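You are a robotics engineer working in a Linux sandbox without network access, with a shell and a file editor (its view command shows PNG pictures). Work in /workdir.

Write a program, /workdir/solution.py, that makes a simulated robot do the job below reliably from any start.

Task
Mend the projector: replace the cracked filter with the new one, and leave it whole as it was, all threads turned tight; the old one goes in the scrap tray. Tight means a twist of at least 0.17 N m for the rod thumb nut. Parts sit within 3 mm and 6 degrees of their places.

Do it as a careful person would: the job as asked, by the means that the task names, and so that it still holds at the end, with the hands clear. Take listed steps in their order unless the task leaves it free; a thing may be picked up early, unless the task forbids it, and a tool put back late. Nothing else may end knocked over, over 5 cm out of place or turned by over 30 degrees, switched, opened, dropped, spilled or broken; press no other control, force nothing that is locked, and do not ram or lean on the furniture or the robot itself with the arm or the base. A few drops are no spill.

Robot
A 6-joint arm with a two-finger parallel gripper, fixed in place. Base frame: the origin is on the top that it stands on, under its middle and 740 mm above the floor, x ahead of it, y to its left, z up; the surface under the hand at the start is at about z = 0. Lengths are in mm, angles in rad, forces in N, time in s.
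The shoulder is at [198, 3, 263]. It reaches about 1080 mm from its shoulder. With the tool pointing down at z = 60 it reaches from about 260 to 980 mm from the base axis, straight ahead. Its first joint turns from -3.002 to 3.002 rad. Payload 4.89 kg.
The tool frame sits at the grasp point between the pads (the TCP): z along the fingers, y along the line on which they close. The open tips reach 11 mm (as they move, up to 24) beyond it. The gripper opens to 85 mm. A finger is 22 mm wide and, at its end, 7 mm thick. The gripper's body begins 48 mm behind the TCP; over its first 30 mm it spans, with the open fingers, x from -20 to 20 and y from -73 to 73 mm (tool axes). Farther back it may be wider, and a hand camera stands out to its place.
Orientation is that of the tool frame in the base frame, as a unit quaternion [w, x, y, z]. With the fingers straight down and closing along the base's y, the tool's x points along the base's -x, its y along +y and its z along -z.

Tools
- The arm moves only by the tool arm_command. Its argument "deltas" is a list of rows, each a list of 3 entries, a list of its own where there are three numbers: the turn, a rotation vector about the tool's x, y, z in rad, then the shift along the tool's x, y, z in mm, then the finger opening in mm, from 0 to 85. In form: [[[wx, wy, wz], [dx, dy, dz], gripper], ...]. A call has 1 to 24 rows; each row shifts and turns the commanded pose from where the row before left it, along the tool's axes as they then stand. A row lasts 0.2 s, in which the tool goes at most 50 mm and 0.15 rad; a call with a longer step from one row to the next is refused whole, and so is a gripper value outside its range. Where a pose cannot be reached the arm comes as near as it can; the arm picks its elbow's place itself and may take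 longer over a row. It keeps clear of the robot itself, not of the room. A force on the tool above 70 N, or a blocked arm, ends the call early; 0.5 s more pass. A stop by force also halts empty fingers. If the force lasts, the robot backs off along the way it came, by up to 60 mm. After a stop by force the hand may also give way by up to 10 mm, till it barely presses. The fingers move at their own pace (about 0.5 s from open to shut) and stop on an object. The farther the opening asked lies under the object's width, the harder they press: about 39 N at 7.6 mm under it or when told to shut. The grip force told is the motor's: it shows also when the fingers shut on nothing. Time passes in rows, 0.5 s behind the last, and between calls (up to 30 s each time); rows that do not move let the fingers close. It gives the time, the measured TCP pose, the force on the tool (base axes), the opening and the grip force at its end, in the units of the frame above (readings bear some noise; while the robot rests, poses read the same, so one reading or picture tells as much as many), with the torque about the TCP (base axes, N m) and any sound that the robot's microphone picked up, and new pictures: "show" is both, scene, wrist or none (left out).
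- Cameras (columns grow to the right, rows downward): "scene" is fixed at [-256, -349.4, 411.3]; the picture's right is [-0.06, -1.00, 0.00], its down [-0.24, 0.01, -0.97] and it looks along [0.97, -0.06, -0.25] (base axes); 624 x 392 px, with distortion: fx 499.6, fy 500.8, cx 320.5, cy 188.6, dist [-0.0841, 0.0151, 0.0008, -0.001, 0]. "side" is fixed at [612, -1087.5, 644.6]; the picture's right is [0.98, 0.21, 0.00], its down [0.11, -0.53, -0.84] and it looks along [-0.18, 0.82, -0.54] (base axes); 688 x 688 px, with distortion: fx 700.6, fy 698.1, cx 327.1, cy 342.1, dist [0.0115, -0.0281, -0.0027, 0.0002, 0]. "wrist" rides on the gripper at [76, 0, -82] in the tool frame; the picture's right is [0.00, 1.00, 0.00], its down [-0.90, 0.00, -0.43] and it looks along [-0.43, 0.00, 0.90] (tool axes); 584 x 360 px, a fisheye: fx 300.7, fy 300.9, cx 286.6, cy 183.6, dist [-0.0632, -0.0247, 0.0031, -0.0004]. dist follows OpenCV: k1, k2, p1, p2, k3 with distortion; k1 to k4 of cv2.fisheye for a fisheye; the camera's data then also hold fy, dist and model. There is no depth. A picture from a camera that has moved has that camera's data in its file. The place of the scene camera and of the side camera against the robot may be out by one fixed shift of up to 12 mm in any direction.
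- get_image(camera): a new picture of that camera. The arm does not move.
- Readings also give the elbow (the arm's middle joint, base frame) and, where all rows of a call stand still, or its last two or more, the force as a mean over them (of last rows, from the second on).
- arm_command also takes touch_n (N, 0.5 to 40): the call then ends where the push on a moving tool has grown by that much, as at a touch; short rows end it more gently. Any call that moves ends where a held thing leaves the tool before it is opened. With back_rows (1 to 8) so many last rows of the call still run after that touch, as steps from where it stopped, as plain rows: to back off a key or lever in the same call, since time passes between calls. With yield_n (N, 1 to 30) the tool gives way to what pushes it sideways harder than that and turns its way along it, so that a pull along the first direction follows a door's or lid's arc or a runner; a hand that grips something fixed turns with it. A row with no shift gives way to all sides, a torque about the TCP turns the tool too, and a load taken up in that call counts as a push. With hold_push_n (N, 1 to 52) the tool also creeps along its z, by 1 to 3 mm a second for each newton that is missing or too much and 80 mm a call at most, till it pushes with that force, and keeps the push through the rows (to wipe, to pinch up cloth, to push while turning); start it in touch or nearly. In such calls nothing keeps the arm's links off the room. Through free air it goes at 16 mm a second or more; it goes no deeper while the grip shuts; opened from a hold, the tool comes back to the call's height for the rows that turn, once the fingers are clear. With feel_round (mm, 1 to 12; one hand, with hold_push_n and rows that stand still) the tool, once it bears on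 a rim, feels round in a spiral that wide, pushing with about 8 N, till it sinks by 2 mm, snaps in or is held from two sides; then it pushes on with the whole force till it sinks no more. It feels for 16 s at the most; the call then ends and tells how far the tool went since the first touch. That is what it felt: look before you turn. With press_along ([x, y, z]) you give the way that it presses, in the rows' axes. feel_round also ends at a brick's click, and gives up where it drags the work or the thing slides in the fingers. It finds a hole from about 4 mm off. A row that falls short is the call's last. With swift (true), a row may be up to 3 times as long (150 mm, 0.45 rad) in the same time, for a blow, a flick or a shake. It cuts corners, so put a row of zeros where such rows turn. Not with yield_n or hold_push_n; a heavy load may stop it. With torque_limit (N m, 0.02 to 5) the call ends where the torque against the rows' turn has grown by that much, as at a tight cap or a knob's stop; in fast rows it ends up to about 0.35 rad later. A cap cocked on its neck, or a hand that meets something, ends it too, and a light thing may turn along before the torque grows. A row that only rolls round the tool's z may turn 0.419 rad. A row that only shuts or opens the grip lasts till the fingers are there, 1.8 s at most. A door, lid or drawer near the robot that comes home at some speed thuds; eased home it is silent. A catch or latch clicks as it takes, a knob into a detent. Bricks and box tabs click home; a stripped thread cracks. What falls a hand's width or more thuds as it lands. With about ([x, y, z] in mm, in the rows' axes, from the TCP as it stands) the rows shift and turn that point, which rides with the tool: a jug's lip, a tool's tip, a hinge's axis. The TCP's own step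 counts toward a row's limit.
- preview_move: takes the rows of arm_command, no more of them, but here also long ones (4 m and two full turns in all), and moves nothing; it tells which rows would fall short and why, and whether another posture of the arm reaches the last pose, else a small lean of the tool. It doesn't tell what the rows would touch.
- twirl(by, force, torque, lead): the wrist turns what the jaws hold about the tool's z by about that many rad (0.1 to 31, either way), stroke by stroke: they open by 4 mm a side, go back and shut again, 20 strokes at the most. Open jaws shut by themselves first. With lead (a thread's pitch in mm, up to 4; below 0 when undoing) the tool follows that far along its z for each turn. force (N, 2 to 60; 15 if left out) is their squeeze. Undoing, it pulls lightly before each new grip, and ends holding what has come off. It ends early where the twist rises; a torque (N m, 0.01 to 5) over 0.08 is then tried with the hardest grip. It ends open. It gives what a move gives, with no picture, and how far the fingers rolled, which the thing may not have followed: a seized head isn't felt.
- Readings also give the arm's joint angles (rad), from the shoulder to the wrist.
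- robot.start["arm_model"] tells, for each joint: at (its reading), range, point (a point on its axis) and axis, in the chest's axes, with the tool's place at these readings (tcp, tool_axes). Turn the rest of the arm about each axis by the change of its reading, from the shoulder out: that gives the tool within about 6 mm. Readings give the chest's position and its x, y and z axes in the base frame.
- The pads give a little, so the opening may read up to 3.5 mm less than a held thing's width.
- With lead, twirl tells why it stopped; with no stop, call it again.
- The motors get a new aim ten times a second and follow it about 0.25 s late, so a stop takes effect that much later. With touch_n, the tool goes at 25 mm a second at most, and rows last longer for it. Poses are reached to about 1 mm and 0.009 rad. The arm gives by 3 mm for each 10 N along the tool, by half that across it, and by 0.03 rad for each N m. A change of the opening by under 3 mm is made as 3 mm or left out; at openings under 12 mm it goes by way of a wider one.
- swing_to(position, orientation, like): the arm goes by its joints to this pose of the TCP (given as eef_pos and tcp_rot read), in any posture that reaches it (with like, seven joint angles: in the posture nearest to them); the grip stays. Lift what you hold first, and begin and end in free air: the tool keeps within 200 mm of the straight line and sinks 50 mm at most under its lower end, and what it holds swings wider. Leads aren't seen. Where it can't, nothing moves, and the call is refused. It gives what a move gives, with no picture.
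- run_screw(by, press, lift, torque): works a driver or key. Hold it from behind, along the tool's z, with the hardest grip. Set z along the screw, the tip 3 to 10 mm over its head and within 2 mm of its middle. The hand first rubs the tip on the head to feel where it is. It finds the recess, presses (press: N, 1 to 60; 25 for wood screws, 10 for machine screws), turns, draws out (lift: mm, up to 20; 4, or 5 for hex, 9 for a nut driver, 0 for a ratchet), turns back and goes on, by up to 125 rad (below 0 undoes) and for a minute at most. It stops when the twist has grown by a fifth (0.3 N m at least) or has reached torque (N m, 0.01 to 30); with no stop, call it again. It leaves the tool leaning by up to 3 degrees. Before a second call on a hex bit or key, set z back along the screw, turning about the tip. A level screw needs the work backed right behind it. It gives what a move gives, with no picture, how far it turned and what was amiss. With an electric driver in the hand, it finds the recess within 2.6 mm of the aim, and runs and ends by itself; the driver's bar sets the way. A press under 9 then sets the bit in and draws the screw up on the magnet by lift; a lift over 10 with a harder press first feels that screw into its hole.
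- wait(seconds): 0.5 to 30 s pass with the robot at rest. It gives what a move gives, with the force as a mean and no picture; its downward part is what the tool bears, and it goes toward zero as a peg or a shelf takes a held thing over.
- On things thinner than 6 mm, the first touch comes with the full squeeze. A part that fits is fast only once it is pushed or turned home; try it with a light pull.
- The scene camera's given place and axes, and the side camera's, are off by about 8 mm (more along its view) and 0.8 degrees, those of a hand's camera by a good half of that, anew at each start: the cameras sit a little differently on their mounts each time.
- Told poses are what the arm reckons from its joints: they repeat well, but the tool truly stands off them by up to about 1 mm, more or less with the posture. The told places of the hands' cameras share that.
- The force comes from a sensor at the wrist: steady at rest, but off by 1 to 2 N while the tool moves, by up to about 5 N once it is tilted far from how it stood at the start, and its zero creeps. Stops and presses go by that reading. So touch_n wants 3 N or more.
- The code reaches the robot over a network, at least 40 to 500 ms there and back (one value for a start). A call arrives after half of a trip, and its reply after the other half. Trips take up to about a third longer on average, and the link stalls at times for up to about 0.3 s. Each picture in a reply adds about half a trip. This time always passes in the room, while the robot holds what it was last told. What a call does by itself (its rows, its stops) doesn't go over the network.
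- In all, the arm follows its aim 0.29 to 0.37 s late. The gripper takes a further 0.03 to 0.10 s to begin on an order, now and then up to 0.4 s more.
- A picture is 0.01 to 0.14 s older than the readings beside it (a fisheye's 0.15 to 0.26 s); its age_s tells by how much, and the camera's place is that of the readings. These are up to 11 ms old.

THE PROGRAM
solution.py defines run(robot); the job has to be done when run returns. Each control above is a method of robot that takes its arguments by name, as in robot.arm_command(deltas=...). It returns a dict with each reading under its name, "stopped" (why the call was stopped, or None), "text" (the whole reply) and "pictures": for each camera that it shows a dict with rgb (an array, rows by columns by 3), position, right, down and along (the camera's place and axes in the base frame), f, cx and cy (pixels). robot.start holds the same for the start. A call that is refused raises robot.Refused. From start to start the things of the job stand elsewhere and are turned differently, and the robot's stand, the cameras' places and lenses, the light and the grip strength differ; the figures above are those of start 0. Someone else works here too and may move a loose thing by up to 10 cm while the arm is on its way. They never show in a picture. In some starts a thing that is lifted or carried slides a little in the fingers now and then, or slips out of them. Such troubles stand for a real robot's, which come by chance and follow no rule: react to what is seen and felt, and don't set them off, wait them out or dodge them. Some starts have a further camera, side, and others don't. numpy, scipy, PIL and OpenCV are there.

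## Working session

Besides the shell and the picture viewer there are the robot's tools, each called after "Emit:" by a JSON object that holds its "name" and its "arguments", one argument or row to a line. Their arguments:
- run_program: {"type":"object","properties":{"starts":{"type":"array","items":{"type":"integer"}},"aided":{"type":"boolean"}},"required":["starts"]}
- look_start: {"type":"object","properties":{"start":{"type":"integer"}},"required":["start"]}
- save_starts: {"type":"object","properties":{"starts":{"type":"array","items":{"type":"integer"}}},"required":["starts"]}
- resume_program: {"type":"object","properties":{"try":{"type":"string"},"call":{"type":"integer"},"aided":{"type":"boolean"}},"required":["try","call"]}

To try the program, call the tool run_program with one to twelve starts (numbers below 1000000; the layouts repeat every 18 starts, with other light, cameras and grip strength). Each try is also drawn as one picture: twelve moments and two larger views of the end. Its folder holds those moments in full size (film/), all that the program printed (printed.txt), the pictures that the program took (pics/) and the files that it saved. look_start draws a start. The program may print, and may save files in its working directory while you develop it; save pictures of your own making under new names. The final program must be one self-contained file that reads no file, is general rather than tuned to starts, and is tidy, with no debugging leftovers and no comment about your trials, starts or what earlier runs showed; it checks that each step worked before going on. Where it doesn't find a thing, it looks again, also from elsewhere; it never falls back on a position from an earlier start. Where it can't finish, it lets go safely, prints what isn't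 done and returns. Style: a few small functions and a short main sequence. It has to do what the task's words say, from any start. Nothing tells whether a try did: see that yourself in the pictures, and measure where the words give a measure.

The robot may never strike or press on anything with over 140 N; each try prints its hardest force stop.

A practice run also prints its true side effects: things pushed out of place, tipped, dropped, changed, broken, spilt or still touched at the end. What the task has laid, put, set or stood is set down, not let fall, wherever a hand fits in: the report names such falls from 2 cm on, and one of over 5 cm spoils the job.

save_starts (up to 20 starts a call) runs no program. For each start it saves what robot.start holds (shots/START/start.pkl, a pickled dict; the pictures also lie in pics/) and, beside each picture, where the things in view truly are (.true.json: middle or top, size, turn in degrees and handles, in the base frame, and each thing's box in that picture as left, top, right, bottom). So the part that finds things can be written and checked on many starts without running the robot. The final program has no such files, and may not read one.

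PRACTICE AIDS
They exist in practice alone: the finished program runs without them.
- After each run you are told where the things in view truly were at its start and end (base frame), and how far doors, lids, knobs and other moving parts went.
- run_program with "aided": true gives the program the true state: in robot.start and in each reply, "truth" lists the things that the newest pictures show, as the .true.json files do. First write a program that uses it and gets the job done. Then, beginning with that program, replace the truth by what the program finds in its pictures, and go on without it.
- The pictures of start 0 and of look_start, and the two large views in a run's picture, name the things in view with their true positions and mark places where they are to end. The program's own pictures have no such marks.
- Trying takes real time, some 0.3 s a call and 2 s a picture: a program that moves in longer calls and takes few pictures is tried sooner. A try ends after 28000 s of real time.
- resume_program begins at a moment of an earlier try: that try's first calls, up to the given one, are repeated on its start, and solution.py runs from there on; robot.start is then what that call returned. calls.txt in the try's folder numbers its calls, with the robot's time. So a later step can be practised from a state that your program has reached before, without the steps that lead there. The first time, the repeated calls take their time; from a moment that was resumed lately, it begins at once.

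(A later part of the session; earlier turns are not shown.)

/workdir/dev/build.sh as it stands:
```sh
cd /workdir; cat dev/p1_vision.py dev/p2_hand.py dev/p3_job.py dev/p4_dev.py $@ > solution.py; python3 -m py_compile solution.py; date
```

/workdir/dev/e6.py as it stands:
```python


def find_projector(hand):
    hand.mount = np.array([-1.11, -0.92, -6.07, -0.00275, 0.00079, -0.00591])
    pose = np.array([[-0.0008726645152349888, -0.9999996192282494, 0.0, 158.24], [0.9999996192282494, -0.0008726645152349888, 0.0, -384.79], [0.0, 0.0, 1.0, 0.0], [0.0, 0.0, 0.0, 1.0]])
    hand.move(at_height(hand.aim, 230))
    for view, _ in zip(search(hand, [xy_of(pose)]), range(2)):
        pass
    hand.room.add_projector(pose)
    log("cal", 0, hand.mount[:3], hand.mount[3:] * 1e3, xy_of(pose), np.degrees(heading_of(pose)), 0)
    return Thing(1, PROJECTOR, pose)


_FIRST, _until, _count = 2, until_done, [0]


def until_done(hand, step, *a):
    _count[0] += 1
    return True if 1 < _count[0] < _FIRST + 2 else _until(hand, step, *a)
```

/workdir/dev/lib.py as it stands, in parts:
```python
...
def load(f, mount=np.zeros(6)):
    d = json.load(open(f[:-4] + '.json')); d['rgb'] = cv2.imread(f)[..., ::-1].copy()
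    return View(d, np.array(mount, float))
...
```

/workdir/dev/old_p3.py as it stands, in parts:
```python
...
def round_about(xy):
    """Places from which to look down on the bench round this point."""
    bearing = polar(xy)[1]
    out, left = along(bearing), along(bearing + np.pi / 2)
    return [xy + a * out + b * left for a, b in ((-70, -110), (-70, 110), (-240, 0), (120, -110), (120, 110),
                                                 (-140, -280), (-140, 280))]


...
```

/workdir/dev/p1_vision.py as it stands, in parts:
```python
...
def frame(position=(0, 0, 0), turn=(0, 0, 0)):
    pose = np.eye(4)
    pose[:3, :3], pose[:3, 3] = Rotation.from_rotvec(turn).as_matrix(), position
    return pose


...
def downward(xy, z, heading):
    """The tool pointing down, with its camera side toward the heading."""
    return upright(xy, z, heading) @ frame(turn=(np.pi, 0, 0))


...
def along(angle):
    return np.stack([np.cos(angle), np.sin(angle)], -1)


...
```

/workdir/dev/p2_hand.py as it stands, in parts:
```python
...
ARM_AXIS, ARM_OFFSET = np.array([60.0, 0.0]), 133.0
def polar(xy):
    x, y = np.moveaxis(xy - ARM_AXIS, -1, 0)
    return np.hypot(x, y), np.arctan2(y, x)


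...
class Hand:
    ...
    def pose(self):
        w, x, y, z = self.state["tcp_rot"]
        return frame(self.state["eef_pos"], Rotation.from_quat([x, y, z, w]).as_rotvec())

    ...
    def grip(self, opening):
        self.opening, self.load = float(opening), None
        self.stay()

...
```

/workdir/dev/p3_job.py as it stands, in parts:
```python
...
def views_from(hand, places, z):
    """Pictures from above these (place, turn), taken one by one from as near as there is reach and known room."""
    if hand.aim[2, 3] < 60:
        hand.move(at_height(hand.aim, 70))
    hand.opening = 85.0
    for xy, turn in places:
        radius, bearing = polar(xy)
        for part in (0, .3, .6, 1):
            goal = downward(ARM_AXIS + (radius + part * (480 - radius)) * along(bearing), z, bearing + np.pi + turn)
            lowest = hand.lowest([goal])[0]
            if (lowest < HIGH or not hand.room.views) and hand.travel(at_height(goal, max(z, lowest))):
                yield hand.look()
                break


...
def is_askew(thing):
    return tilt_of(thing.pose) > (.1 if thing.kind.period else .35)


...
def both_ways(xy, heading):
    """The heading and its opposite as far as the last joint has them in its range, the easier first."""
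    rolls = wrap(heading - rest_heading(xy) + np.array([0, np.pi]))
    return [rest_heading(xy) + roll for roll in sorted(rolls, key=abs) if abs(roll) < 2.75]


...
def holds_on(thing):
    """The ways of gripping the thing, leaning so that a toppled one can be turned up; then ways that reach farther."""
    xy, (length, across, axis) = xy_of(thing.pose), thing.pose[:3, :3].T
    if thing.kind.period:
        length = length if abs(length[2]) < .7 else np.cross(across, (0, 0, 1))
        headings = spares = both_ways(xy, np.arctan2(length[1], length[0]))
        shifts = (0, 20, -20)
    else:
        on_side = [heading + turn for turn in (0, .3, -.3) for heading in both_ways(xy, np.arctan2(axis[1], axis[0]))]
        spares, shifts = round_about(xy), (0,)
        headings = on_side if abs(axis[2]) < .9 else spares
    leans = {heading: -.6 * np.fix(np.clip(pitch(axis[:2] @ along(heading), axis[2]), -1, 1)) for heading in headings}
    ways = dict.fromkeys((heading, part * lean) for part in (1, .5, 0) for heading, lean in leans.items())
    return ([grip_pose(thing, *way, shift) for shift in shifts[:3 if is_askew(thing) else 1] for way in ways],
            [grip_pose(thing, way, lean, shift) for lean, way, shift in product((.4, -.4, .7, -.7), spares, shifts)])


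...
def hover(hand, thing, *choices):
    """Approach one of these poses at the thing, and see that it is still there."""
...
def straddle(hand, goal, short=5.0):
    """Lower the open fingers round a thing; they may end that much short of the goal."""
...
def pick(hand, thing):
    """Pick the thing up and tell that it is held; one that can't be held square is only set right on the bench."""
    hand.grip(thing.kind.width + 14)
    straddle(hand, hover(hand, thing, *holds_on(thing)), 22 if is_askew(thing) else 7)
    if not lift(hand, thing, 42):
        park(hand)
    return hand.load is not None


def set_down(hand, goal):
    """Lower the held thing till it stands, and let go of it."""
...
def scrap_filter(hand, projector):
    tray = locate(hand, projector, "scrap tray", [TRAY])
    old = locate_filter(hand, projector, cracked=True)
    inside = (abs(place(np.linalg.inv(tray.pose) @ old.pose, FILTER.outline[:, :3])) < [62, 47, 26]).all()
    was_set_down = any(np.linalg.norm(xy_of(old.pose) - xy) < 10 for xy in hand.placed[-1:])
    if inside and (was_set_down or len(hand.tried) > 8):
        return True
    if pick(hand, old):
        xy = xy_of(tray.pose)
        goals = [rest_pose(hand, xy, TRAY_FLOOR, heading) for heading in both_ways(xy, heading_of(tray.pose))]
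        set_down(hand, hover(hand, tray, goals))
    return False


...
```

```bash
cd /workdir; ls runs; ls runs/017_start28; grep -v "travel\|costs" runs/017_start28/log.txt | sed 's/array//g' | cut -c1-230 | head -90
```

```text
002_start0
003_start0
004_start0
004_start1
004_start10
004_start11
004_start12
004_start15
004_start17
004_start2
004_start3
004_start5
004_start6
004_start7
005_start0
005_start1
005_start10
005_start11
005_start17
005_start5
006_start10
007_start10
008_start5
009_start5
010_start5
011_start10
011_start12
011_start17
011_start5
011_start6
011_start9
012_start10
012_start12
012_start17
012_start5
012_start6
012_start9
013_start17
013_start9
014_start22
014_start23
014_start24
014_start26
014_start28
014_start30
014_start31
014_start32
015_start32
016_start24
016_start28
016_start29
016_start32
017_start28
calls.txt
film
film.png
log.txt
pics
printed.txt
solution.py
trace.txt
#0 0s == find_projector []
#2 627s PREVIEW would fall short: row 7, 8, 9, 10 (row 7: the arm would meet the robot's body; short by 9.0 mm and 0.052 rad; 
#3 627s PREVIEW would fall short: row 5, 6, 7, 8 (row 5: the arm would meet the robot's body; short by 9.0 mm and 0.052 rad; a
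#4 627s PREVIEW would fall short: row 4, 5, 6, 7, 8, 9, 10, 11, 12 (row 4: the arm would meet the robot's body; short by 8.0 m
#5 627s PREVIEW would fall short: row 4, 5, 6, 7, 8, 9, 10, 11, 12 (row 4: the arm would meet the robot's body; short by 8.0 m
#6 627s PREVIEW would fall short: row 7, 8, 9, 10 (row 7: the arm would meet the robot's body; short by 9.0 mm and 0.052 rad; 
#7 627s PREVIEW would fall short: row 7, 8, 9, 10 (row 7: the arm would meet the robot's body; short by 9.0 mm and 0.052 rad; 
#8 627s PREVIEW would fall short: row 7, 8, 9 (row 7: the arm would meet the robot's body; short by 11.0 mm and 0.07 rad; anot
#9 627s PREVIEW would fall short: row 5, 6, 7, 8, 9, 10 (row 5: the arm would meet the robot's body; short by 10.0 mm and 0.05
#10 627s PREVIEW would fall short: row 4, 5, 6, 7, 8, 9, 10, 11 (row 4: the arm would meet the robot's body; short by 8.0 mm an
#11 627s PREVIEW would fall short: row 4, 5, 6, 7, 8, 9, 10, 11 (row 4: the arm would meet the robot's body; short by 8.0 mm an
#12 627s PREVIEW would fall short: row 7, 8, 9 (row 7: the arm would meet the robot's body; short by 11.0 mm and 0.07 rad; anot
#13 627s PREVIEW would fall short: row 7, 8, 9 (row 7: the arm would meet the robot's body; short by 11.0 mm and 0.07 rad; anot
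#14 627s PREVIEW would fall short: row 8, 9 (row 8: the arm would meet the robot's body; short by 14.0 mm and 0.07 rad; another
#15 627s PREVIEW would fall short: row 6, 7, 8, 9, 10 (row 6: the arm would meet the robot's body; short by 11.0 mm and 0.07 ra
#16 627s PREVIEW would fall short: row 5, 6, 7, 8, 9, 10, 11 (row 5: the arm would meet the robot's body; short by 6.0 mm and 0
#17 627s PREVIEW would fall short: row 5, 6, 7, 8, 9, 10, 11 (row 5: the arm would meet the robot's body; short by 6.0 mm and 0
#18 627s PREVIEW would fall short: row 8, 9 (row 8: the arm would meet the robot's body; short by 14.0 mm and 0.07 rad; another
#19 627s PREVIEW would fall short: row 8, 9 (row 8: the arm would meet the robot's body; short by 14.0 mm and 0.07 rad; another
#23 644s PREVIEW would fall short: row 4, 5, 6, 7, 8, 9, 10, 11, 12, 13, 14, 15, 16 (row 4: the arm would meet the robot's body
#24 644s PREVIEW would fall short: row 4, 5, 6, 7, 8, 9, 10, 11, 12, 13, 14, 15, 16 (row 4: the arm would meet the robot's body
#25 644s PREVIEW would fall short: row 4, 5, 6, 7, 8, 9, 10, 11, 12, 13, 14, 15, 16 (row 4: the arm would meet the robot's body
#26 644s PREVIEW would fall short: row 4, 5, 6, 7, 8, 9, 10, 11, 12, 13, 14, 15, 16 (row 4: the arm would meet the robot's body
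#27 644s PREVIEW would fall short: row 4, 5, 6, 7, 8, 9, 10, 11, 12, 13, 14, 15, 16 (row 4: the arm would meet the robot's body
#28 644s PREVIEW would fall short: row 4, 5, 6, 7, 8, 9, 10, 11, 12, 13, 14, 15, 16 (row 4: the arm would meet the robot's body
#29 644s PREVIEW would fall short: row 4, 5, 6, 7, 8, 9, 10, 11, 12 (row 4: the arm would meet the robot's body; short by 12.0 
#30 644s PREVIEW would fall short: row 4, 5, 6, 7, 8, 9, 10, 11, 12 (row 4: the arm would meet the robot's body; short by 12.0 
#31 644s PREVIEW would fall short: row 4, 5, 6, 7, 8, 9, 10, 11, 12 (row 4: the arm would meet the robot's body; short by 12.0 
#32 644s PREVIEW would fall short: row 4, 5, 6, 7, 8, 9, 10, 11, 12 (row 4: the arm would meet the robot's body; short by 12.0 
#33 644s PREVIEW would fall short: row 4, 5, 6, 7, 8, 9, 10, 11, 12 (row 4: the arm would meet the robot's body; short by 12.0 
#34 644s PREVIEW would fall short: row 4, 5, 6, 7, 8, 9, 10, 11, 12 (row 4: the arm would meet the robot's body; short by 12.0 
#40 667s cal 0 [-1.11 -0.92 -6.07] [-2.75  0.79 -5.91] [ 158.24 -384.79] 90.05 0
#40 667s == scrap_filter []
#49 681s seen scrap tray TRAY [  56.96 -495.45    0.  ] [ 0.   41.01] 0.8 lead [  56.45 -495.95]
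#49 681s TRUTH [['new filte', [189.0, -658.0, 9.0], 12.0, 0], ['rod thumb', [110.0, -595.0, 8.0], 129.0, 0], ['rod thumb', [161.0, -561.0, 8.0], 168.0, 0], ['cracked f', [27.0, -410.0, 9.0], -119.0, 0]]
#58 696s on rods FITTED_FILTER 3 [[0.99, ([  0.23,  -0.12, -19.26])]]
#68 715s seen cracked filter FILTER [ 188.85 -657.7    -0.03] [ 0.49 12.56] 0.99 lead [ 189.32 -657.79]
#69 715s PREVIEW would fall short: row 21 (row 21: the arm would meet the robot's body; short by 10.0 mm and 0.105 rad; no clea
#70 715s PREVIEW would fall short: row 21 (row 21: the arm would meet the robot's body; short by 10.0 mm and 0.105 rad; no clea
#71 715s PREVIEW would fall short: row 21 (row 21: the arm would meet the robot's body; short by 10.0 mm and 0.105 rad; no clea
#72 715s PREVIEW would fall short: row 21 (row 21: the arm would meet the robot's body; short by 10.0 mm and 0.105 rad; no clea
#73 715s PREVIEW would fall short: row 12, 13 (row 12: the arm would meet the robot's body; short by 16.0 mm and 0.157 rad; no 
#74 715s PREVIEW would fall short: row 12, 13, 14, 15 (row 12: the arm would meet the robot's body; short by 10.0 mm and 0.087 
#78 724s PREVIEW would fall short: row 5, 6, 7, 8, 9, 10 (row 5: the arm would meet the robot's body; short by 1.0 mm and 0.052
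#79 724s PREVIEW would fall short: row 5, 6, 7, 8, 9, 10 (row 5: the arm would meet the robot's body; short by 1.0 mm and 0.052
#80 724s PREVIEW would fall short: row 5, 6, 7, 8, 9, 10 (row 5: the arm would meet the robot's body; short by 1.0 mm and 0.052
#81 724s PREVIEW would fall short: row 5, 6, 7, 8, 9, 10 (row 5: the arm would meet the robot's body; short by 1.0 mm and 0.052
#82 724s PREVIEW would fall short: row 3, 4, 5, 6, 7, 8, 9, 10, 11 (row 3: the arm would meet the robot's body; short by 1.0 mm
#83 724s PREVIEW would fall short: row 2, 3, 4, 5, 6, 7, 8, 9, 10, 11, 12, 13, 17, 18 (row 2: the arm would meet the robot's bo
#87 730s PREVIEW would fall short: row 5, 6, 7, 8, 9, 10 (row 5: the arm would meet the robot's body; short by 1.0 mm and 0.087
#88 730s PREVIEW would fall short: row 5, 6, 7, 8, 9, 10 (row 5: the arm would meet the robot's body; short by 1.0 mm and 0.087
#89 730s PREVIEW would fall short: row 5, 6, 7, 8, 9, 10 (row 5: the arm would meet the robot's body; short by 1.0 mm and 0.087
#90 730s PREVIEW would fall short: row 5, 6, 7, 8, 9, 10 (row 5: the arm would meet the robot's body; short by 1.0 mm and 0.087
#91 730s PREVIEW would fall short: row 3, 4, 5, 6, 7, 8, 9, 10, 11 (row 3: the arm would meet the robot's body; short by 2.0 mm
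#92 730s PREVIEW would fall short: row 2, 3, 4, 5, 6, 7, 8, 9, 10, 11, 12, 17, 18 (row 2: the arm would meet the robot's body; 
#95 735s seen cracked filter FILTER [  26.92 -410.15    0.31] [ 0.08 61.2 ] 0.99 lead [  31.26 -414.72]
#95 735s TRUTH [['new filte', [189.0, -658.0, 9.0], 12.0, 0], ['rod thumb', [110.0, -595.0, 8.0], 129.0, 0], ['rod thumb', [161.0, -561.0, 8.0], 168.0, 0], ['cracked f', [27.0, -410.0, 9.0], -119.0, 0]]
#97 737s PREVIEW would fall short: row 6, 7, 8, 9, 10, 11, 12, 13, 16, 17 (row 6: the arm would meet the robot's body; short by
#98 737s PREVIEW would fall short: row 6, 7, 8, 9, 10, 11, 12, 13, 16, 17 (row 6: the arm would meet the robot's body; short by
#99 737s PREVIEW would fall short: row 6, 7, 8, 9, 10, 11, 12, 13, 16, 17 (row 6: the arm would meet the robot's body; short by
#100 737s PREVIEW would fall short: row 6, 7, 8, 9, 10, 11, 12, 13, 16, 17 (row 6: the arm would meet the robot's body; short by
#101 737s PREVIEW would fall short: row 3, 4, 5, 6, 7, 8, 9, 10, 11, 12, 13, 14, 18, 19, 20 (row 3: the arm would meet the robot
#102 737s PREVIEW would fall short: row 1, 2, 3, 4, 5, 6, 7, 8, 9, 10, 11, 12 (row 1: the arm would meet the robot's body; short
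#103 737s PREVIEW would fall short: row 12, 13, 14, 15, 16, 19, 20 (row 12: the arm would meet the robot's body; short by 3.0 mm
#104 737s PREVIEW would fall short: row 12, 13, 14, 15, 16, 19, 20 (row 12: the arm would meet the robot's body; short by 3.0 mm
#105 737s PREVIEW would fall short: row 12, 13, 14, 15, 16, 19, 20 (row 12: the arm would meet the robot's body; short by 3.0 mm
#106 737s PREVIEW would fall short: row 12, 13, 14, 15, 16, 19, 20 (row 12: the arm would meet the robot's body; short by 3.0 mm
#107 737s PREVIEW would fall short: row 19, 20, 21, 22, 23 (row 19: the arm would meet the robot's body; short by 27.0 mm and 0.
#108 737s PREVIEW would fall short: row 2, 3, 4, 12, 13, 14 (row 2: the arm would meet the robot's body; short by 46.0 mm and 0.
#109 737s PREVIEW would fall short: row 16, 17, 18 (row 16: the arm would meet the robot's body; short by 2.0 mm and 0.105 rad; 
#110 737s PREVIEW would fall short: row 16, 17, 18 (row 16: the arm would meet the robot's body; short by 2.0 mm and 0.105 rad; 
#111 737s PREVIEW would fall short: row 16, 17, 18 (row 16: the arm would meet the robot's body; short by 2.0 mm and 0.105 rad; 
#112 737s PREVIEW would fall short: row 16, 17, 18 (row 16: the arm would meet the robot's body; short by 2.0 mm and 0.105 rad; 
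#113 737s PREVIEW would fall short: row 9, 10, 11, 12, 13 (row 9: the arm would meet the robot's body; short by 4.0 mm and 0.209
#114 737s PREVIEW would fall short: row 2, 3, 11, 12, 13, 14, 15 (row 2: the arm would meet the robot's body; short by 46.0 mm a
#115 737s PREVIEW would fall short: row 11, 12, 13, 14, 15, 16, 18, 19, 20 (row 11: the arm would meet the robot's body; short b
#116 737s PREVIEW would fall short: row 11, 12, 13, 14, 15, 16, 18, 19, 20 (row 11: the arm would meet the robot's body; short b
#117 737s PREVIEW would fall short: row 11, 12, 13, 14, 15, 16, 18, 19, 20 (row 11: the arm would meet the robot's body; short b
#118 737s PREVIEW would fall short: row 11, 12, 13, 14, 15, 16, 18, 19, 20 (row 11: the arm would meet the robot's body; short b
#119 737s PREVIEW would fall short: row 19, 20, 21, 22, 23 (row 19: the arm would meet the robot's body; short by 24.0 mm and 0.
#120 737s PREVIEW would fall short: row 2, 3, 4, 11, 12, 13, 14 (row 2: the arm would meet the robot's body; short by 46.0 mm an
#121 737s PREVIEW would fall short: row 10, 11, 12, 13, 14, 15, 16, 18, 19, 20 (row 10: the arm would meet the robot's body; sho
#122 737s PREVIEW would fall short: row 10, 11, 12, 13, 14, 15, 16, 18, 19, 20 (row 10: the arm would meet the robot's body; sho
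#123 737s PREVIEW would fall short: row 10, 11, 12, 13, 14, 15, 16, 18, 19, 20 (row 10: the arm would meet the robot's body; sho
#124 737s PREVIEW would fall short: row 10, 11, 12, 13, 14, 15, 16, 18, 19, 20 (row 10: the arm would meet the robot's body; sho
#125 737s PREVIEW would fall short: row 16, 17, 19, 20, 21, 22, 23 (row 16: the arm would meet the robot's body; short by 1.0 mm
#126 737s PREVIEW would fall short: row 2, 3, 11, 12, 13, 14 (row 2: the arm would meet the robot's body; short by 46.0 mm and 0
#127 737s PREVIEW would fall short: row 3, 4, 5, 6, 7, 8, 9, 10, 11, 12, 13, 14, 15, 16, 19, 20 (row 3: the arm would meet the r
#128 737s PREVIEW would fall short: row 3, 4, 5, 6, 7, 8, 9, 10, 11, 12, 13, 14, 15, 16, 19, 20 (row 3: the arm would meet the r
#129 737s PREVIEW would fall short: row 3, 4, 5, 6, 7, 8, 9, 10, 11, 12, 13, 14, 15, 16, 19, 20 (row 3: the arm would meet the r
```

```bash
cd /workdir; grep PREVIEW runs/017_start28/log.txt | sed 's/^#[0-9]* [0-9]*s //' | sed 's/[0-9]\+/N/g' | sort | uniq -c | sort -rn | head; grep preview_move runs/017_start28/trace.txt | grep -v "every row" | head -5; cat dev/e5.py; cat dev/resume.sh; cat dev/e7.py
```

```text
    132 PREVIEW would fall short: row N, N, N, N, N, N, N, N, N, N, N, N, N, N, N, N, N (row N: the arm would meet th
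    125 PREVIEW would fall short: row N, N, N (row N: the arm would meet the robot's body; short by N.N mm and N.N rad; 
    120 PREVIEW would fall short: row N, N, N, N, N, N, N, N, N, N, N, N, N, N, N, N, N, N, N (row N: the arm would
    120 PREVIEW would fall short: row N, N (row N: the arm would meet the robot's body; short by N.N mm and N.N rad; no clear
    116 PREVIEW would fall short: row N, N, N, N, N, N, N, N, N, N, N, N, N, N, N, N (row N: the arm would meet the r
    112 PREVIEW would fall short: row N, N, N, N, N, N, N (row N: the arm would meet the robot's body; short by N.N mm
     92 PREVIEW would fall short: row N, N, N, N, N, N, N, N, N, N, N, N, N (row N: the arm would meet the robot's body; 
     92 PREVIEW would fall short: row N, N, N, N, N (row N: the arm would meet the robot's body; short by N.N mm and N.N rad
     92 PREVIEW would fall short: row N, N (row N: the arm would meet the robot's body; short by N.N mm and N.N rad; anot
     88 PREVIEW would fall short: row N, N, N, N, N, N, N, N, N (row N: the arm would meet the robot's body; short b
2 preview_move would fall short: row 7, 8, 9, 10 (row 7: the arm would meet the robot's body; short by 9.0 mm and 0.052 rad; another posture of the arm reaches the last pose)
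3 preview_move would fall short: row 5, 6, 7, 8 (row 5: the arm would meet the robot's body; short by 9.0 mm and 0.052 rad; another posture of the arm reaches the last pose)
4 preview_move would fall short: row 4, 5, 6, 7, 8, 9, 10, 11, 12 (row 4: the arm would meet the robot's body; short by 8.0 mm and 0.035 rad; another posture of the arm reaches the last pose)
5 preview_move would fall short: row 4, 5, 6, 7, 8, 9, 10, 11, 12 (row 4: the arm would meet the robot's body; short by 8.0 mm and 0.035 rad; another posture of the arm reaches the last pose)
6 preview_move would fall short: row 7, 8, 9, 10 (row 7: the arm would meet the robot's body; short by 9.0 mm and 0.052 rad; another posture of the arm reaches the last pose)


def run(robot):
    hand = Hand(robot)
    def ok(xy, z, turn, lean):
        r, b = polar(xy)
        g = downward(xy, z, b + np.pi + turn)
        # lean about the tangent: wrist away from the arm's axis for lean > 0
        R = frame(turn=np.r_[along(b + np.pi / 2) * lean, 0])
        g[:3, :3] = R[:3, :3] @ g[:3, :3]
        up = downward(ARM_AXIS + 450 * along(b), 300, b + np.pi + turn)
        poses = [up, raised(g, 150), raised(g, 42), g]
        t = robot.preview_move(deltas=hand.rows(path(hand.aim, [up], 80.0)[::-3][::-1] + poses[1:]))["text"]
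        return "every row is in reach" in t, t
    for b in (-2.2, -1.8, -1.4, -1, -.5, 0, .5, 1):
        out = []
        for turn, lean in ((0, 0), (1.5, 0), (-1.5, 0), (0, .3), (0, -.3), (0, .6)):
            lo, hi = 150, 470
            for _ in range(5):
                mid = (lo + hi) / 2
                good, t = ok(ARM_AXIS + mid * along(b), 25, turn, lean)
                if good: hi = mid
                else: lo = mid; last = t
            out.append(hi)
        print(b, out, last[:150])
# usage: resume.sh run step [extra]
python3 - "$1" "$2" <<'P' > dev/e6.py
import sys
exec(open('/workdir/dev/lib.py').read())
m,p=mount_of(sys.argv[1])
print(f'''

def find_projector(hand):
    hand.mount = np.array({m.tolist()})
    pose = np.array({p.tolist()})
    hand.move(at_height(hand.aim, 230))
    for view, _ in zip(search(hand, [xy_of(pose)]), range(2)):
        pass
    hand.room.add_projector(pose)
    log("cal", 0, hand.mount[:3], hand.mount[3:] * 1e3, xy_of(pose), np.degrees(heading_of(pose)), 0)
    return Thing(1, PROJECTOR, pose)


_FIRST, _until, _count = {sys.argv[2]}, until_done, [0]


def until_done(hand, step, *a):
    _count[0] += 1
    return True if 1 < _count[0] < _FIRST + 2 else _until(hand, step, *a)
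''')
P
sh dev/build.sh dev/e6.py $3


_D = {}
_look = Hand.look


def _lk(self):
    v = _look(self)
    _D["truth"] = [(t["name"][:9], t.get("centre"), t["yaw"], t.get("tilt")) for t in self.state.get("truth", []) if "filter" in t["name"] or "nut" in t["name"]]
    return v


Hand.look = _lk
_locate = locate


def locate(*a, **k):
    try:
        return _locate(*a, **k)
    finally:
        log("TRUTH", _D.get("truth"))
```

View /workdir/runs/017_start28/film.png

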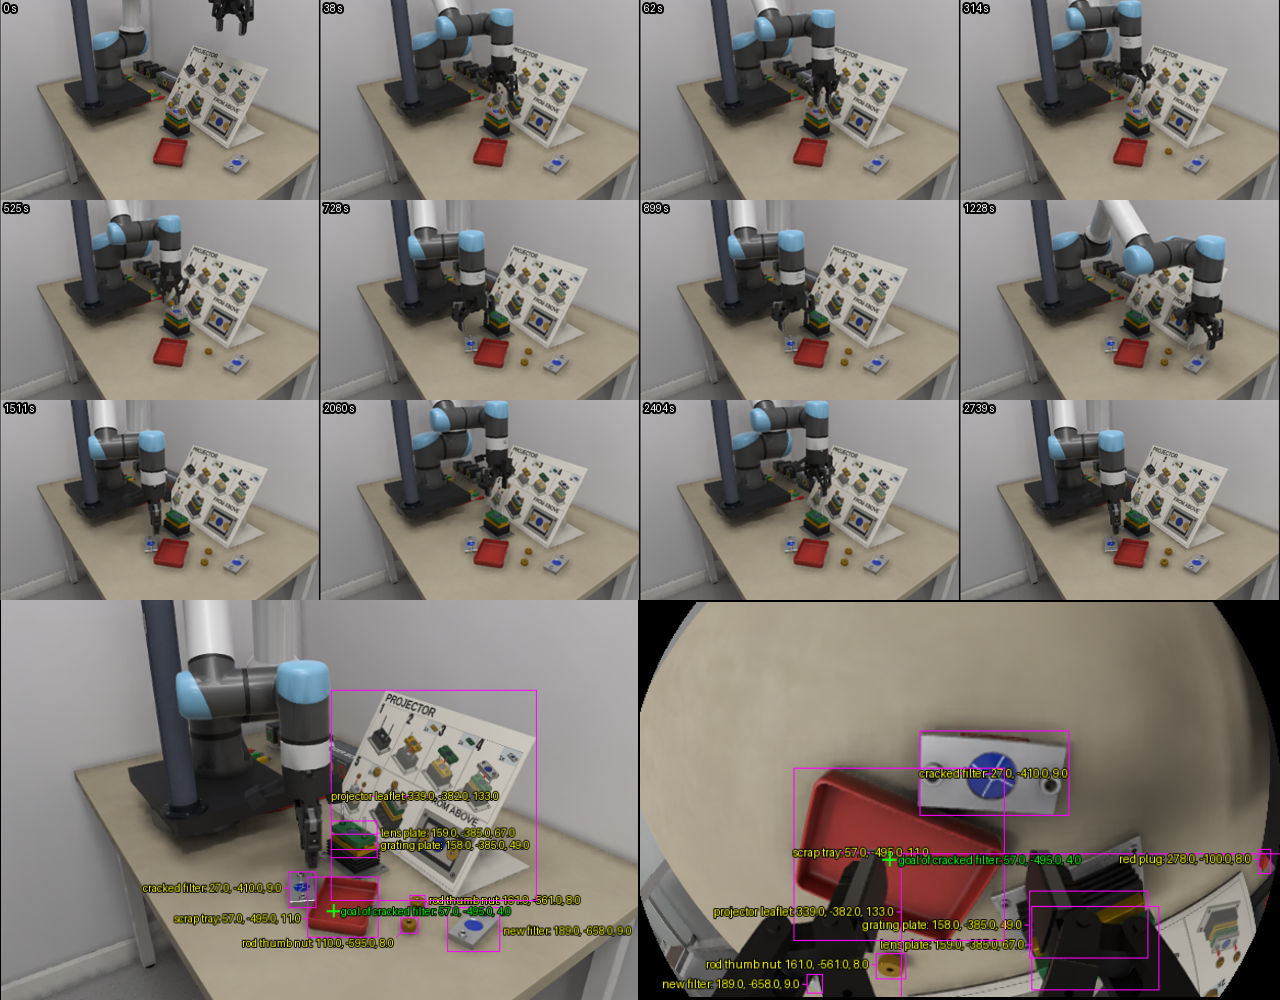

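```bash
cd /workdir; sed -n '97,160p' runs/017_start28/trace.txt | cut -c1-260 | grep preview | awk '{print}' | sed 's/preview_move would fall short: //; s/the arm would meet the robot.s body/BODY/' | cut -c1-220 | head -50; python3 - <<'P'
import pickle
s=pickle.load(open('/workdir/shots/10/start.pkl','rb'))
print(s['arm_model'])
P
```

```text
71 row 21 (row 21: BODY; short by 10.0 mm and 0.105 rad; no clear posture reaches the last pose from here; it does with the tool turned by [0.244, 0.087, 
72 row 21 (row 21: BODY; short by 10.0 mm and 0.105 rad; no clear posture reaches the last pose from here; it does with the tool turned by [0.244, 0.087, 
73 row 12, 13 (row 12: BODY; short by 16.0 mm and 0.157 rad; no clear posture reaches the last pose from here; it does with the tool turned by [0.244, 0.0
74 row 12, 13, 14, 15 (row 12: BODY; short by 10.0 mm and 0.087 rad; no clear posture reaches the last pose from here; it does with the tool turned by [0.
75 preview_move every row is in reach
78 row 5, 6, 7, 8, 9, 10 (row 5: BODY; short by 1.0 mm and 0.052 rad; no clear posture reaches the last pose from here; it does with the tool turned by [0
79 row 5, 6, 7, 8, 9, 10 (row 5: BODY; short by 1.0 mm and 0.052 rad; no clear posture reaches the last pose from here; it does with the tool turned by [0
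80 row 5, 6, 7, 8, 9, 10 (row 5: BODY; short by 1.0 mm and 0.052 rad; no clear posture reaches the last pose from here; it does with the tool turned by [0
81 row 5, 6, 7, 8, 9, 10 (row 5: BODY; short by 1.0 mm and 0.052 rad; no clear posture reaches the last pose from here; it does with the tool turned by [0
82 row 3, 4, 5, 6, 7, 8, 9, 10, 11 (row 3: BODY; short by 1.0 mm and 0.07 rad; no clear posture reaches the last pose from here; it does with the tool tur
83 row 2, 3, 4, 5, 6, 7, 8, 9, 10, 11, 12, 13, 17, 18 (row 2: BODY; short by 8.0 mm and 0.0 rad; no clear posture reaches the last pose from here; it does
84 preview_move every row is in reach
87 row 5, 6, 7, 8, 9, 10 (row 5: BODY; short by 1.0 mm and 0.087 rad; no clear posture reaches the last pose from here; it does with the tool turned by [-
88 row 5, 6, 7, 8, 9, 10 (row 5: BODY; short by 1.0 mm and 0.087 rad; no clear posture reaches the last pose from here; it does with the tool turned by [-
89 row 5, 6, 7, 8, 9, 10 (row 5: BODY; short by 1.0 mm and 0.087 rad; no clear posture reaches the last pose from here; it does with the tool turned by [-
90 row 5, 6, 7, 8, 9, 10 (row 5: BODY; short by 1.0 mm and 0.087 rad; no clear posture reaches the last pose from here; it does with the tool turned by [-
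91 row 3, 4, 5, 6, 7, 8, 9, 10, 11 (row 3: BODY; short by 2.0 mm and 0.105 rad; no clear posture reaches the last pose from here; it does with the tool tu
92 row 2, 3, 4, 5, 6, 7, 8, 9, 10, 11, 12, 17, 18 (row 2: BODY; short by 12.0 mm and 0.0 rad; no clear posture reaches the last pose from here; it does wi
93 preview_move every row is in reach
97 row 6, 7, 8, 9, 10, 11, 12, 13, 16, 17 (row 6: BODY; short by 1.0 mm and 0.07 rad; no clear posture reaches the last pose from here; it does with the t
98 row 6, 7, 8, 9, 10, 11, 12, 13, 16, 17 (row 6: BODY; short by 1.0 mm and 0.07 rad; no clear posture reaches the last pose from here; it does with the t
99 row 6, 7, 8, 9, 10, 11, 12, 13, 16, 17 (row 6: BODY; short by 1.0 mm and 0.07 rad; no clear posture reaches the last pose from here; it does with the t
100 row 6, 7, 8, 9, 10, 11, 12, 13, 16, 17 (row 6: BODY; short by 1.0 mm and 0.07 rad; no clear posture reaches the last pose from here; it does with the t
101 row 3, 4, 5, 6, 7, 8, 9, 10, 11, 12, 13, 14, 18, 19, 20 (row 3: BODY; short by 2.0 mm and 0.122 rad; no clear posture reaches the last pose from here; 
102 row 1, 2, 3, 4, 5, 6, 7, 8, 9, 10, 11, 12 (row 1: BODY; short by 15.0 mm and 0.0 rad; no clear posture reaches the last pose from here; it does with th
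103 row 12, 13, 14, 15, 16, 19, 20 (row 12: BODY; short by 3.0 mm and 0.105 rad; no clear posture reaches the last pose from here; it does with the tool tu
104 row 12, 13, 14, 15, 16, 19, 20 (row 12: BODY; short by 3.0 mm and 0.105 rad; no clear posture reaches the last pose from here; it does with the tool tu
105 row 12, 13, 14, 15, 16, 19, 20 (row 12: BODY; short by 3.0 mm and 0.105 rad; no clear posture reaches the last pose from here; it does with the tool tu
106 row 12, 13, 14, 15, 16, 19, 20 (row 12: BODY; short by 3.0 mm and 0.105 rad; no clear posture reaches the last pose from here; it does with the tool tu
107 row 19, 20, 21, 22, 23 (row 19: BODY; short by 27.0 mm and 0.0 rad; no clear posture reaches the last pose from here; it does with the tool turned by [
108 row 2, 3, 4, 12, 13, 14 (row 2: BODY; short by 46.0 mm and 0.0 rad; no clear posture reaches the last pose from here; it does with the tool turned by [
109 row 16, 17, 18 (row 16: BODY; short by 2.0 mm and 0.105 rad; no clear posture reaches the last pose from here; it does with the tool turned by [0.087, 
110 row 16, 17, 18 (row 16: BODY; short by 2.0 mm and 0.105 rad; no clear posture reaches the last pose from here; it does with the tool turned by [0.087, 
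111 row 16, 17, 18 (row 16: BODY; short by 2.0 mm and 0.105 rad; no clear posture reaches the last pose from here; it does with the tool turned by [0.087, 
112 row 16, 17, 18 (row 16: BODY; short by 2.0 mm and 0.105 rad; no clear posture reaches the last pose from here; it does with the tool turned by [0.087, 
113 row 9, 10, 11, 12, 13 (row 9: BODY; short by 4.0 mm and 0.209 rad; no clear posture reaches the last pose from here; it does with the tool turned by [0
114 row 2, 3, 11, 12, 13, 14, 15 (row 2: BODY; short by 46.0 mm and 0.0 rad; no clear posture reaches the last pose from here; it does with the tool turned
115 row 11, 12, 13, 14, 15, 16, 18, 19, 20 (row 11: BODY; short by 3.0 mm and 0.105 rad; no clear posture reaches the last pose from here; it does with the
116 row 11, 12, 13, 14, 15, 16, 18, 19, 20 (row 11: BODY; short by 3.0 mm and 0.105 rad; no clear posture reaches the last pose from here; it does with the
117 row 11, 12, 13, 14, 15, 16, 18, 19, 20 (row 11: BODY; short by 3.0 mm and 0.105 rad; no clear posture reaches the last pose from here; it does with the
118 row 11, 12, 13, 14, 15, 16, 18, 19, 20 (row 11: BODY; short by 3.0 mm and 0.105 rad; no clear posture reaches the last pose from here; it does with the
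119 row 19, 20, 21, 22, 23 (row 19: BODY; short by 24.0 mm and 0.0 rad; no clear posture reaches the last pose from here; it does with the tool turned by [
120 row 2, 3, 4, 11, 12, 13, 14 (row 2: BODY; short by 46.0 mm and 0.0 rad; no clear posture reaches the last pose from here; it does with the tool turned 
121 row 10, 11, 12, 13, 14, 15, 16, 18, 19, 20 (row 10: BODY; short by 2.0 mm and 0.07 rad; no clear posture reaches the last pose from here; it does with 
122 row 10, 11, 12, 13, 14, 15, 16, 18, 19, 20 (row 10: BODY; short by 2.0 mm and 0.07 rad; no clear posture reaches the last pose from here; it does with 
123 row 10, 11, 12, 13, 14, 15, 16, 18, 19, 20 (row 10: BODY; short by 2.0 mm and 0.07 rad; no clear posture reaches the last pose from here; it does with 
124 row 10, 11, 12, 13, 14, 15, 16, 18, 19, 20 (row 10: BODY; short by 2.0 mm and 0.07 rad; no clear posture reaches the last pose from here; it does with 
125 row 16, 17, 19, 20, 21, 22, 23 (row 16: BODY; short by 1.0 mm and 0.105 rad; no clear posture reaches the last pose from here; it does with the tool tu
126 row 2, 3, 11, 12, 13, 14 (row 2: BODY; short by 46.0 mm and 0.0 rad; no clear posture reaches the last pose from here; it does with the tool turned by 
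127 row 3, 4, 5, 6, 7, 8, 9, 10, 11, 12, 13, 14, 15, 16, 19, 20 (row 3: BODY; short by 3.0 mm and 0.105 rad; no clear posture reaches the last pose from he
{'at': [-2.00242, 0.16109, 0.0, 1.59977, 1.75999, 1.57184, -2.00259], 'range': [[-2.96706, 2.96706], [-1.65806, 1.95477], [0.0, 0.0], [0.03491, 2.86234], [-1.15192, 4.76475], [-2.96706, 2.96706], [-3.05433, 3.05433]], 'point': [[60.0, 0.0, 0.0], [185.3, -57.7, 0.0], [185.3, -57.7, 0.0], [37.8, -64.8, 419.5], [-123.2, -414.5, 345.5], [-7.9, -467.6, 345.5], [-49.8, -558.3, 245.4]], 'axis': [[0.0, 0.0, 1.0], [0.9083, -0.4184, 0.0], [0.0, 0.0, 0.0], [0.9083, -0.4184, 0.0], [-0.9083, 0.4184, 0.0], [0.4184, 0.9083, 0.0008], [-0.0005, 0.0011, -1.0]], 'slides': [False, False, False, False, False, False, False], 'tcp': [-49.9, -558.2, 103.4], 'tool_axes': [[-1.0, 0.0, 0.0005], [0.0, 1.0, 0.0011], [-0.0005, 0.0011, -1.0]]}
```

```bash
cd /workdir; ls shots | tr '\n' ' '; echo; ls shots/10 shots/10/pics; python3 - <<'P'
import json,glob,numpy as np
AX=np.array([60.,0])
def rh(xy):
    d=np.array(xy)-AX; r=np.hypot(*d); b=np.arctan2(d[1],d[0]); return r,b-np.arcsin(min(133/r,1))
for s in range(18):
    th={}
    for f in glob.glob(f'shots/{s}/**/*.true.json',recursive=True):
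        j=json.load(open(f))
        L=j if isinstance(j,list) else j.get('things',j)
        for t in L:
            th[t['name']]=t
    out=[]
    for n in ('cracked filter','new filter','scrap tray'):
        if n in th:
            c=th[n].get('centre') or th[n].get('top') or th[n].get('middle')
            r,h=rh(c[:2]); out.append(f"{n[:7]} {c[0]:5.0f},{c[1]:5.0f} r{r:4.0f} h{h:5.2f} m{(h+1.9)*np.sqrt(r*r-133**2):5.0f}")
    print(s,' | '.join(out))
P
```

```text
0 1 10 11 12 13 14 15 16 17 2 3 4 5 6 7 8 9 
shots/10:
pics
start.pkl

shots/10/pics:
000_scene.json
000_scene.png
000_scene.true.json
000_side.json
000_side.png
000_side.true.json
000_wrist.json
000_wrist.png
000_wrist.true.json
0 cracked   524, -300 r 553 h-0.82 m  581 | new fil   532, -509 r 694 h-1.02 m  602 | scrap t   676, -375 r 721 h-0.73 m  828
1 cracked   419,  -54 r 363 h-0.52 m  465 | new fil   368, -244 r 393 h-1.02 m  327 | scrap t   571, -129 r 527 h-0.50 m  713
2 cracked   634,    9 r 574 h-0.22 m  939 | new fil   791,  -78 r 735 h-0.29 m 1165 | scrap t   785,   55 r 727 h-0.11 m 1281
3 cracked   285,  258 r 342 h 0.45 m  743 | new fil   438,   90 r 389 h-0.12 m  651 | scrap t   417,  318 r 478 h 0.45 m 1077
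4 cracked   455, -161 r 427 h-0.70 m  485 | new fil   490, -319 r 535 h-0.89 m  524 | scrap t   607, -235 r 595 h-0.63 m  736
5 cracked   258, -285 r 347 h-1.36 m  174 | new fil    80, -404 r 404 h-1.86 m   17 | scrap t   209, -445 r 469 h-1.54 m  164
6 cracked   524, -300 r 553 h-0.82 m  581 | new fil   592, -248 r 587 h-0.66 m  706 | scrap t   676, -375 r 721 h-0.73 m  828
7 cracked   635,  208 r 611 h 0.13 m 1210 | new fil   692,   85 r 638 h-0.08 m 1137 | scrap t   873,  147 r 826 h 0.02 m 1563
8 cracked   490, -125 r 448 h-0.58 m  563 | new fil   499, -253 r 507 h-0.79 m  543 | scrap t   642, -199 r 615 h-0.55 m  812
9 cracked   258, -285 r 347 h-1.36 m  174 | new fil   122, -346 r 352 h-1.78 m   39 | scrap t   313, -445 r 512 h-1.32 m  288
10 cracked   158, -385 r 397 h-1.66 m   89 | new fil   189, -658 r 671 h-1.58 m  212 | scrap t    57, -490 r 490 h-1.85 m   23
11 cracked   208, -285 r 321 h-1.52 m  111 | new fil   337, -300 r 408 h-1.16 m  287 | scrap t   263, -445 r 489 h-1.42 m  227
12 cracked   258, -585 r 618 h-1.46 m  264 | new fil   335, -517 r 586 h-1.31 m  336 | scrap t   228, -802 r 819 h-1.53 m  301
13 cracked   635,    8 r 575 h-0.22 m  940 | new fil   732, -105 r 680 h-0.35 m 1033 | scrap t   795,   63 r 738 h-0.10 m 1309
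14 cracked   384,  -90 r 336 h-0.68 m  378 | new fil   345, -270 r 393 h-1.10 m  294 | scrap t   536, -164 r 503 h-0.60 m  632
15 cracked   349, -125 r 315 h-0.84 m  301 | new fil   333, -331 r 429 h-1.20 m  287 | scrap t   501, -199 r 484 h-0.70 m  557
16 cracked   455, -161 r 427 h-0.70 m  485 | new fil   461, -395 r 563 h-1.02 m  483 | scrap t   607, -235 r 595 h-0.63 m  736
17 cracked   635,  108 r 585 h-0.04 m 1058 | new fil   932,  160 r 887 h 0.03 m 1692 | scrap t   658,  208 r 633 h 0.12 m 1252
```

```bash
cd /workdir; for r in runs/0{04,05,11,12,14,16}_*; do echo "$r $(grep -h 'seen scrap tray' $r/log.txt 2>/dev/null | sed 's/.*TRAY \(\[[^]]*\]\).*/\1/' | awk '{gsub(/[][]/,""); printf "(%d,%d) ", $1,$2}' | tr ' ' '\n' | uniq | tr '\n' ' ') | $(grep -h 'seen new filter FILTER ' $r/log.txt 2>/dev/null | sed 's/.*FILTER \(\[[^]]*\]\) \[.*/\1/' | awk '{gsub(/[][]/,""); printf "(%d,%d) ", $1,$2}' | tr ' ' '\n' | uniq | tr '\n' ' ')"; done | cut -c1-220
```

```text
runs/004_start0  | 
runs/004_start1  | 
runs/004_start10  | 
runs/004_start11  | 
runs/004_start12  | 
runs/004_start15  | 
runs/004_start17  | 
runs/004_start2  | 
runs/004_start3  | 
runs/004_start5  | 
runs/004_start6  | 
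runs/004_start7  | 
runs/005_start0  | 
runs/005_start1  | 
runs/005_start10  | 
runs/005_start11  | 
runs/005_start17  | 
runs/005_start5  | 
runs/011_start10  | 
runs/011_start12  | 
runs/011_start17  | 
runs/011_start5  | 
runs/011_start6  | 
runs/011_start9  | 
runs/012_start10  | 
runs/012_start12  | 
runs/012_start17  | 
runs/012_start5  | 
runs/012_start6  | 
runs/012_start9  | 
runs/014_start22 (607,-235)  | (490,-319) 
runs/014_start23 (209,-444)  | (209,-444) (79,-403) 
runs/014_start24 (677,-376) (677,-377)  | (677,-377) (593,-250) 
runs/014_start26 (641,-198)  | (498,-252) 
runs/014_start28 (57,-490)  | (188,-657) 
runs/014_start30 (228,-801) (228,-802)  | (229,-802) (335,-516) 
runs/014_start31 (793,63)  | (794,63) (730,-103) 
runs/014_start32 (536,-164)  | (536,-164) (346,-270) 
runs/016_start24 (677,-376) (679,-378) (677,-376) (637,-346) (636,-346)  | 
runs/016_start28 (57,-489) (57,-495)  | 
runs/016_start29 (262,-444) (262,-446) (268,-446) (267,-446) (268,-446)  | (267,-446) (336,-299) (267,-446) (335,-298) 
runs/016_start32 (536,-164)  | (536,-164) (346,-270) 
```

```bash
cd /workdir; python3 - <<'P'
import re
p='dev/p3_job.py'; s=open(p).read()
s=s.replace('''        radius, bearing = polar(xy)
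        for part in (0, .3, .6, 1):
            goal = downward(ARM_AXIS + (radius + part * (480 - radius)) * along(bearing), z, bearing + np.pi + turn)
''','''        bearing = polar(xy)[1]
        for near in np.linspace(xy, ARM_AXIS + 480 * along(max(bearing, -1.5)), 4):
            goal = downward(near, z, bearing + np.pi + turn)
''')
s=s.replace('''        headings = spares = both_ways(xy, np.arctan2(length[1], length[0]))
        shifts = (0, 20, -20)
''','''        headings = both_ways(xy, np.arctan2(length[1], length[0]))
        spares, shifts = [heading + turn for turn in (0, .5, -.5) for heading in headings], (0, 20, -20)
''')
s=s.replace('''    straddle(hand, hover(hand, thing, *holds_on(thing)), 22 if is_askew(thing) else 7)
''','''    goal = hover(hand, thing, *holds_on(thing))
    if thing.kind.period and abs(goal[:3, 1] @ thing.pose[:3, 0]) > .3:
        hand.grip(80)  # the fingers come down aslant, and turn the filter as they shut
    straddle(hand, goal, 22 if is_askew(thing) else 7)
''')
s=s.replace('''        set_down(hand, hover(hand, tray, goals))
''','''        leaning = [goal @ frame(turn=(*.2 * way, 0)) for goal in goals for way in along(np.arange(4) * np.pi / 2)]
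        set_down(hand, hover(hand, tray, goals, leaning))
''')
open(p,'w').write(s)
P
sh dev/resume.sh runs/016_start28 2 dev/e7.py
```

```text
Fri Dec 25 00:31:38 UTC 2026
```

Emit:
{"name": "resume_program", "arguments": {
  "try": "016_start28",
  "call": 167,
  "aided": true
}}

```text
start 28: the program ran to its end; ended at 1977 s after 944 calls; force stops 1, the hardest at 70 N; side effects: scrap tray was pushed out of place; picture: runs/018_start28/film.png
truly, at the start (base frame, mm): grating plate middle [158.0, -385.0, 49.0], turned -90.0 degrees; lens plate middle [158.0, -385.0, 67.0], turned -90.0 degrees; new filter middle [189.0, -658.0, 9.0], turned 12.0 degrees; rod thumb nut middle [158.0, -351.0, 101.0], turned -90.0 degrees; rod thumb nut middle [158.0, -419.0, 101.0], turned -90.0 degrees; cracked filter middle [158.0, -385.0, 85.0], turned -90.0 degrees; scrap tray top [57.0, -490.0, 4.0], turned 42.0 degrees; projector leaflet middle [339.0, -382.0, 133.0], turned -95.0 degrees; scrap tray middle [57.0, -490.0, 11.0], turned 42.0 degrees
truly, at the end (base frame, mm): grating plate middle [158.0, -385.0, 49.0], turned -90.0 degrees; lens plate middle [159.0, -385.0, 67.0], turned -90.0 degrees; new filter middle [158.0, -385.0, 85.0], turned 90.0 degrees; rod thumb nut middle [158.0, -351.0, 101.0], turned 102.0 degrees; rod thumb nut middle [158.0, -419.0, 101.0], turned 58.0 degrees; cracked filter middle [63.0, -462.0, 13.0], turned -88.0 degrees; scrap tray top [63.0, -462.0, 4.0], turned 92.0 degrees; projector leaflet middle [339.0, -382.0, 133.0], turned -95.0 degrees; scrap tray middle [63.0, -462.0, 11.0], turned 92.0 degrees; red plug middle [278.0, -100.0, 8.0], turned -90.0 degrees; green plug middle [280.0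, -53.0, 8.0], turned -90.0 degrees; yellow plug middle [280.0, -6.0, 8.0], turned -90.0 degrees
scrap filter: the fingers met something
scrap filter: something is in the way
scrap filter: the fingers met something
scrap filter: the part could not be lifted
solution.py:383: RuntimeWarning: divide by zero encountered in divide
  return bearing - np.arcsin(np.minimum(ARM_OFFSET / radius, 1)) + np.pi
fit nut: the part slipped out of the fingers
The projector is mended.
```

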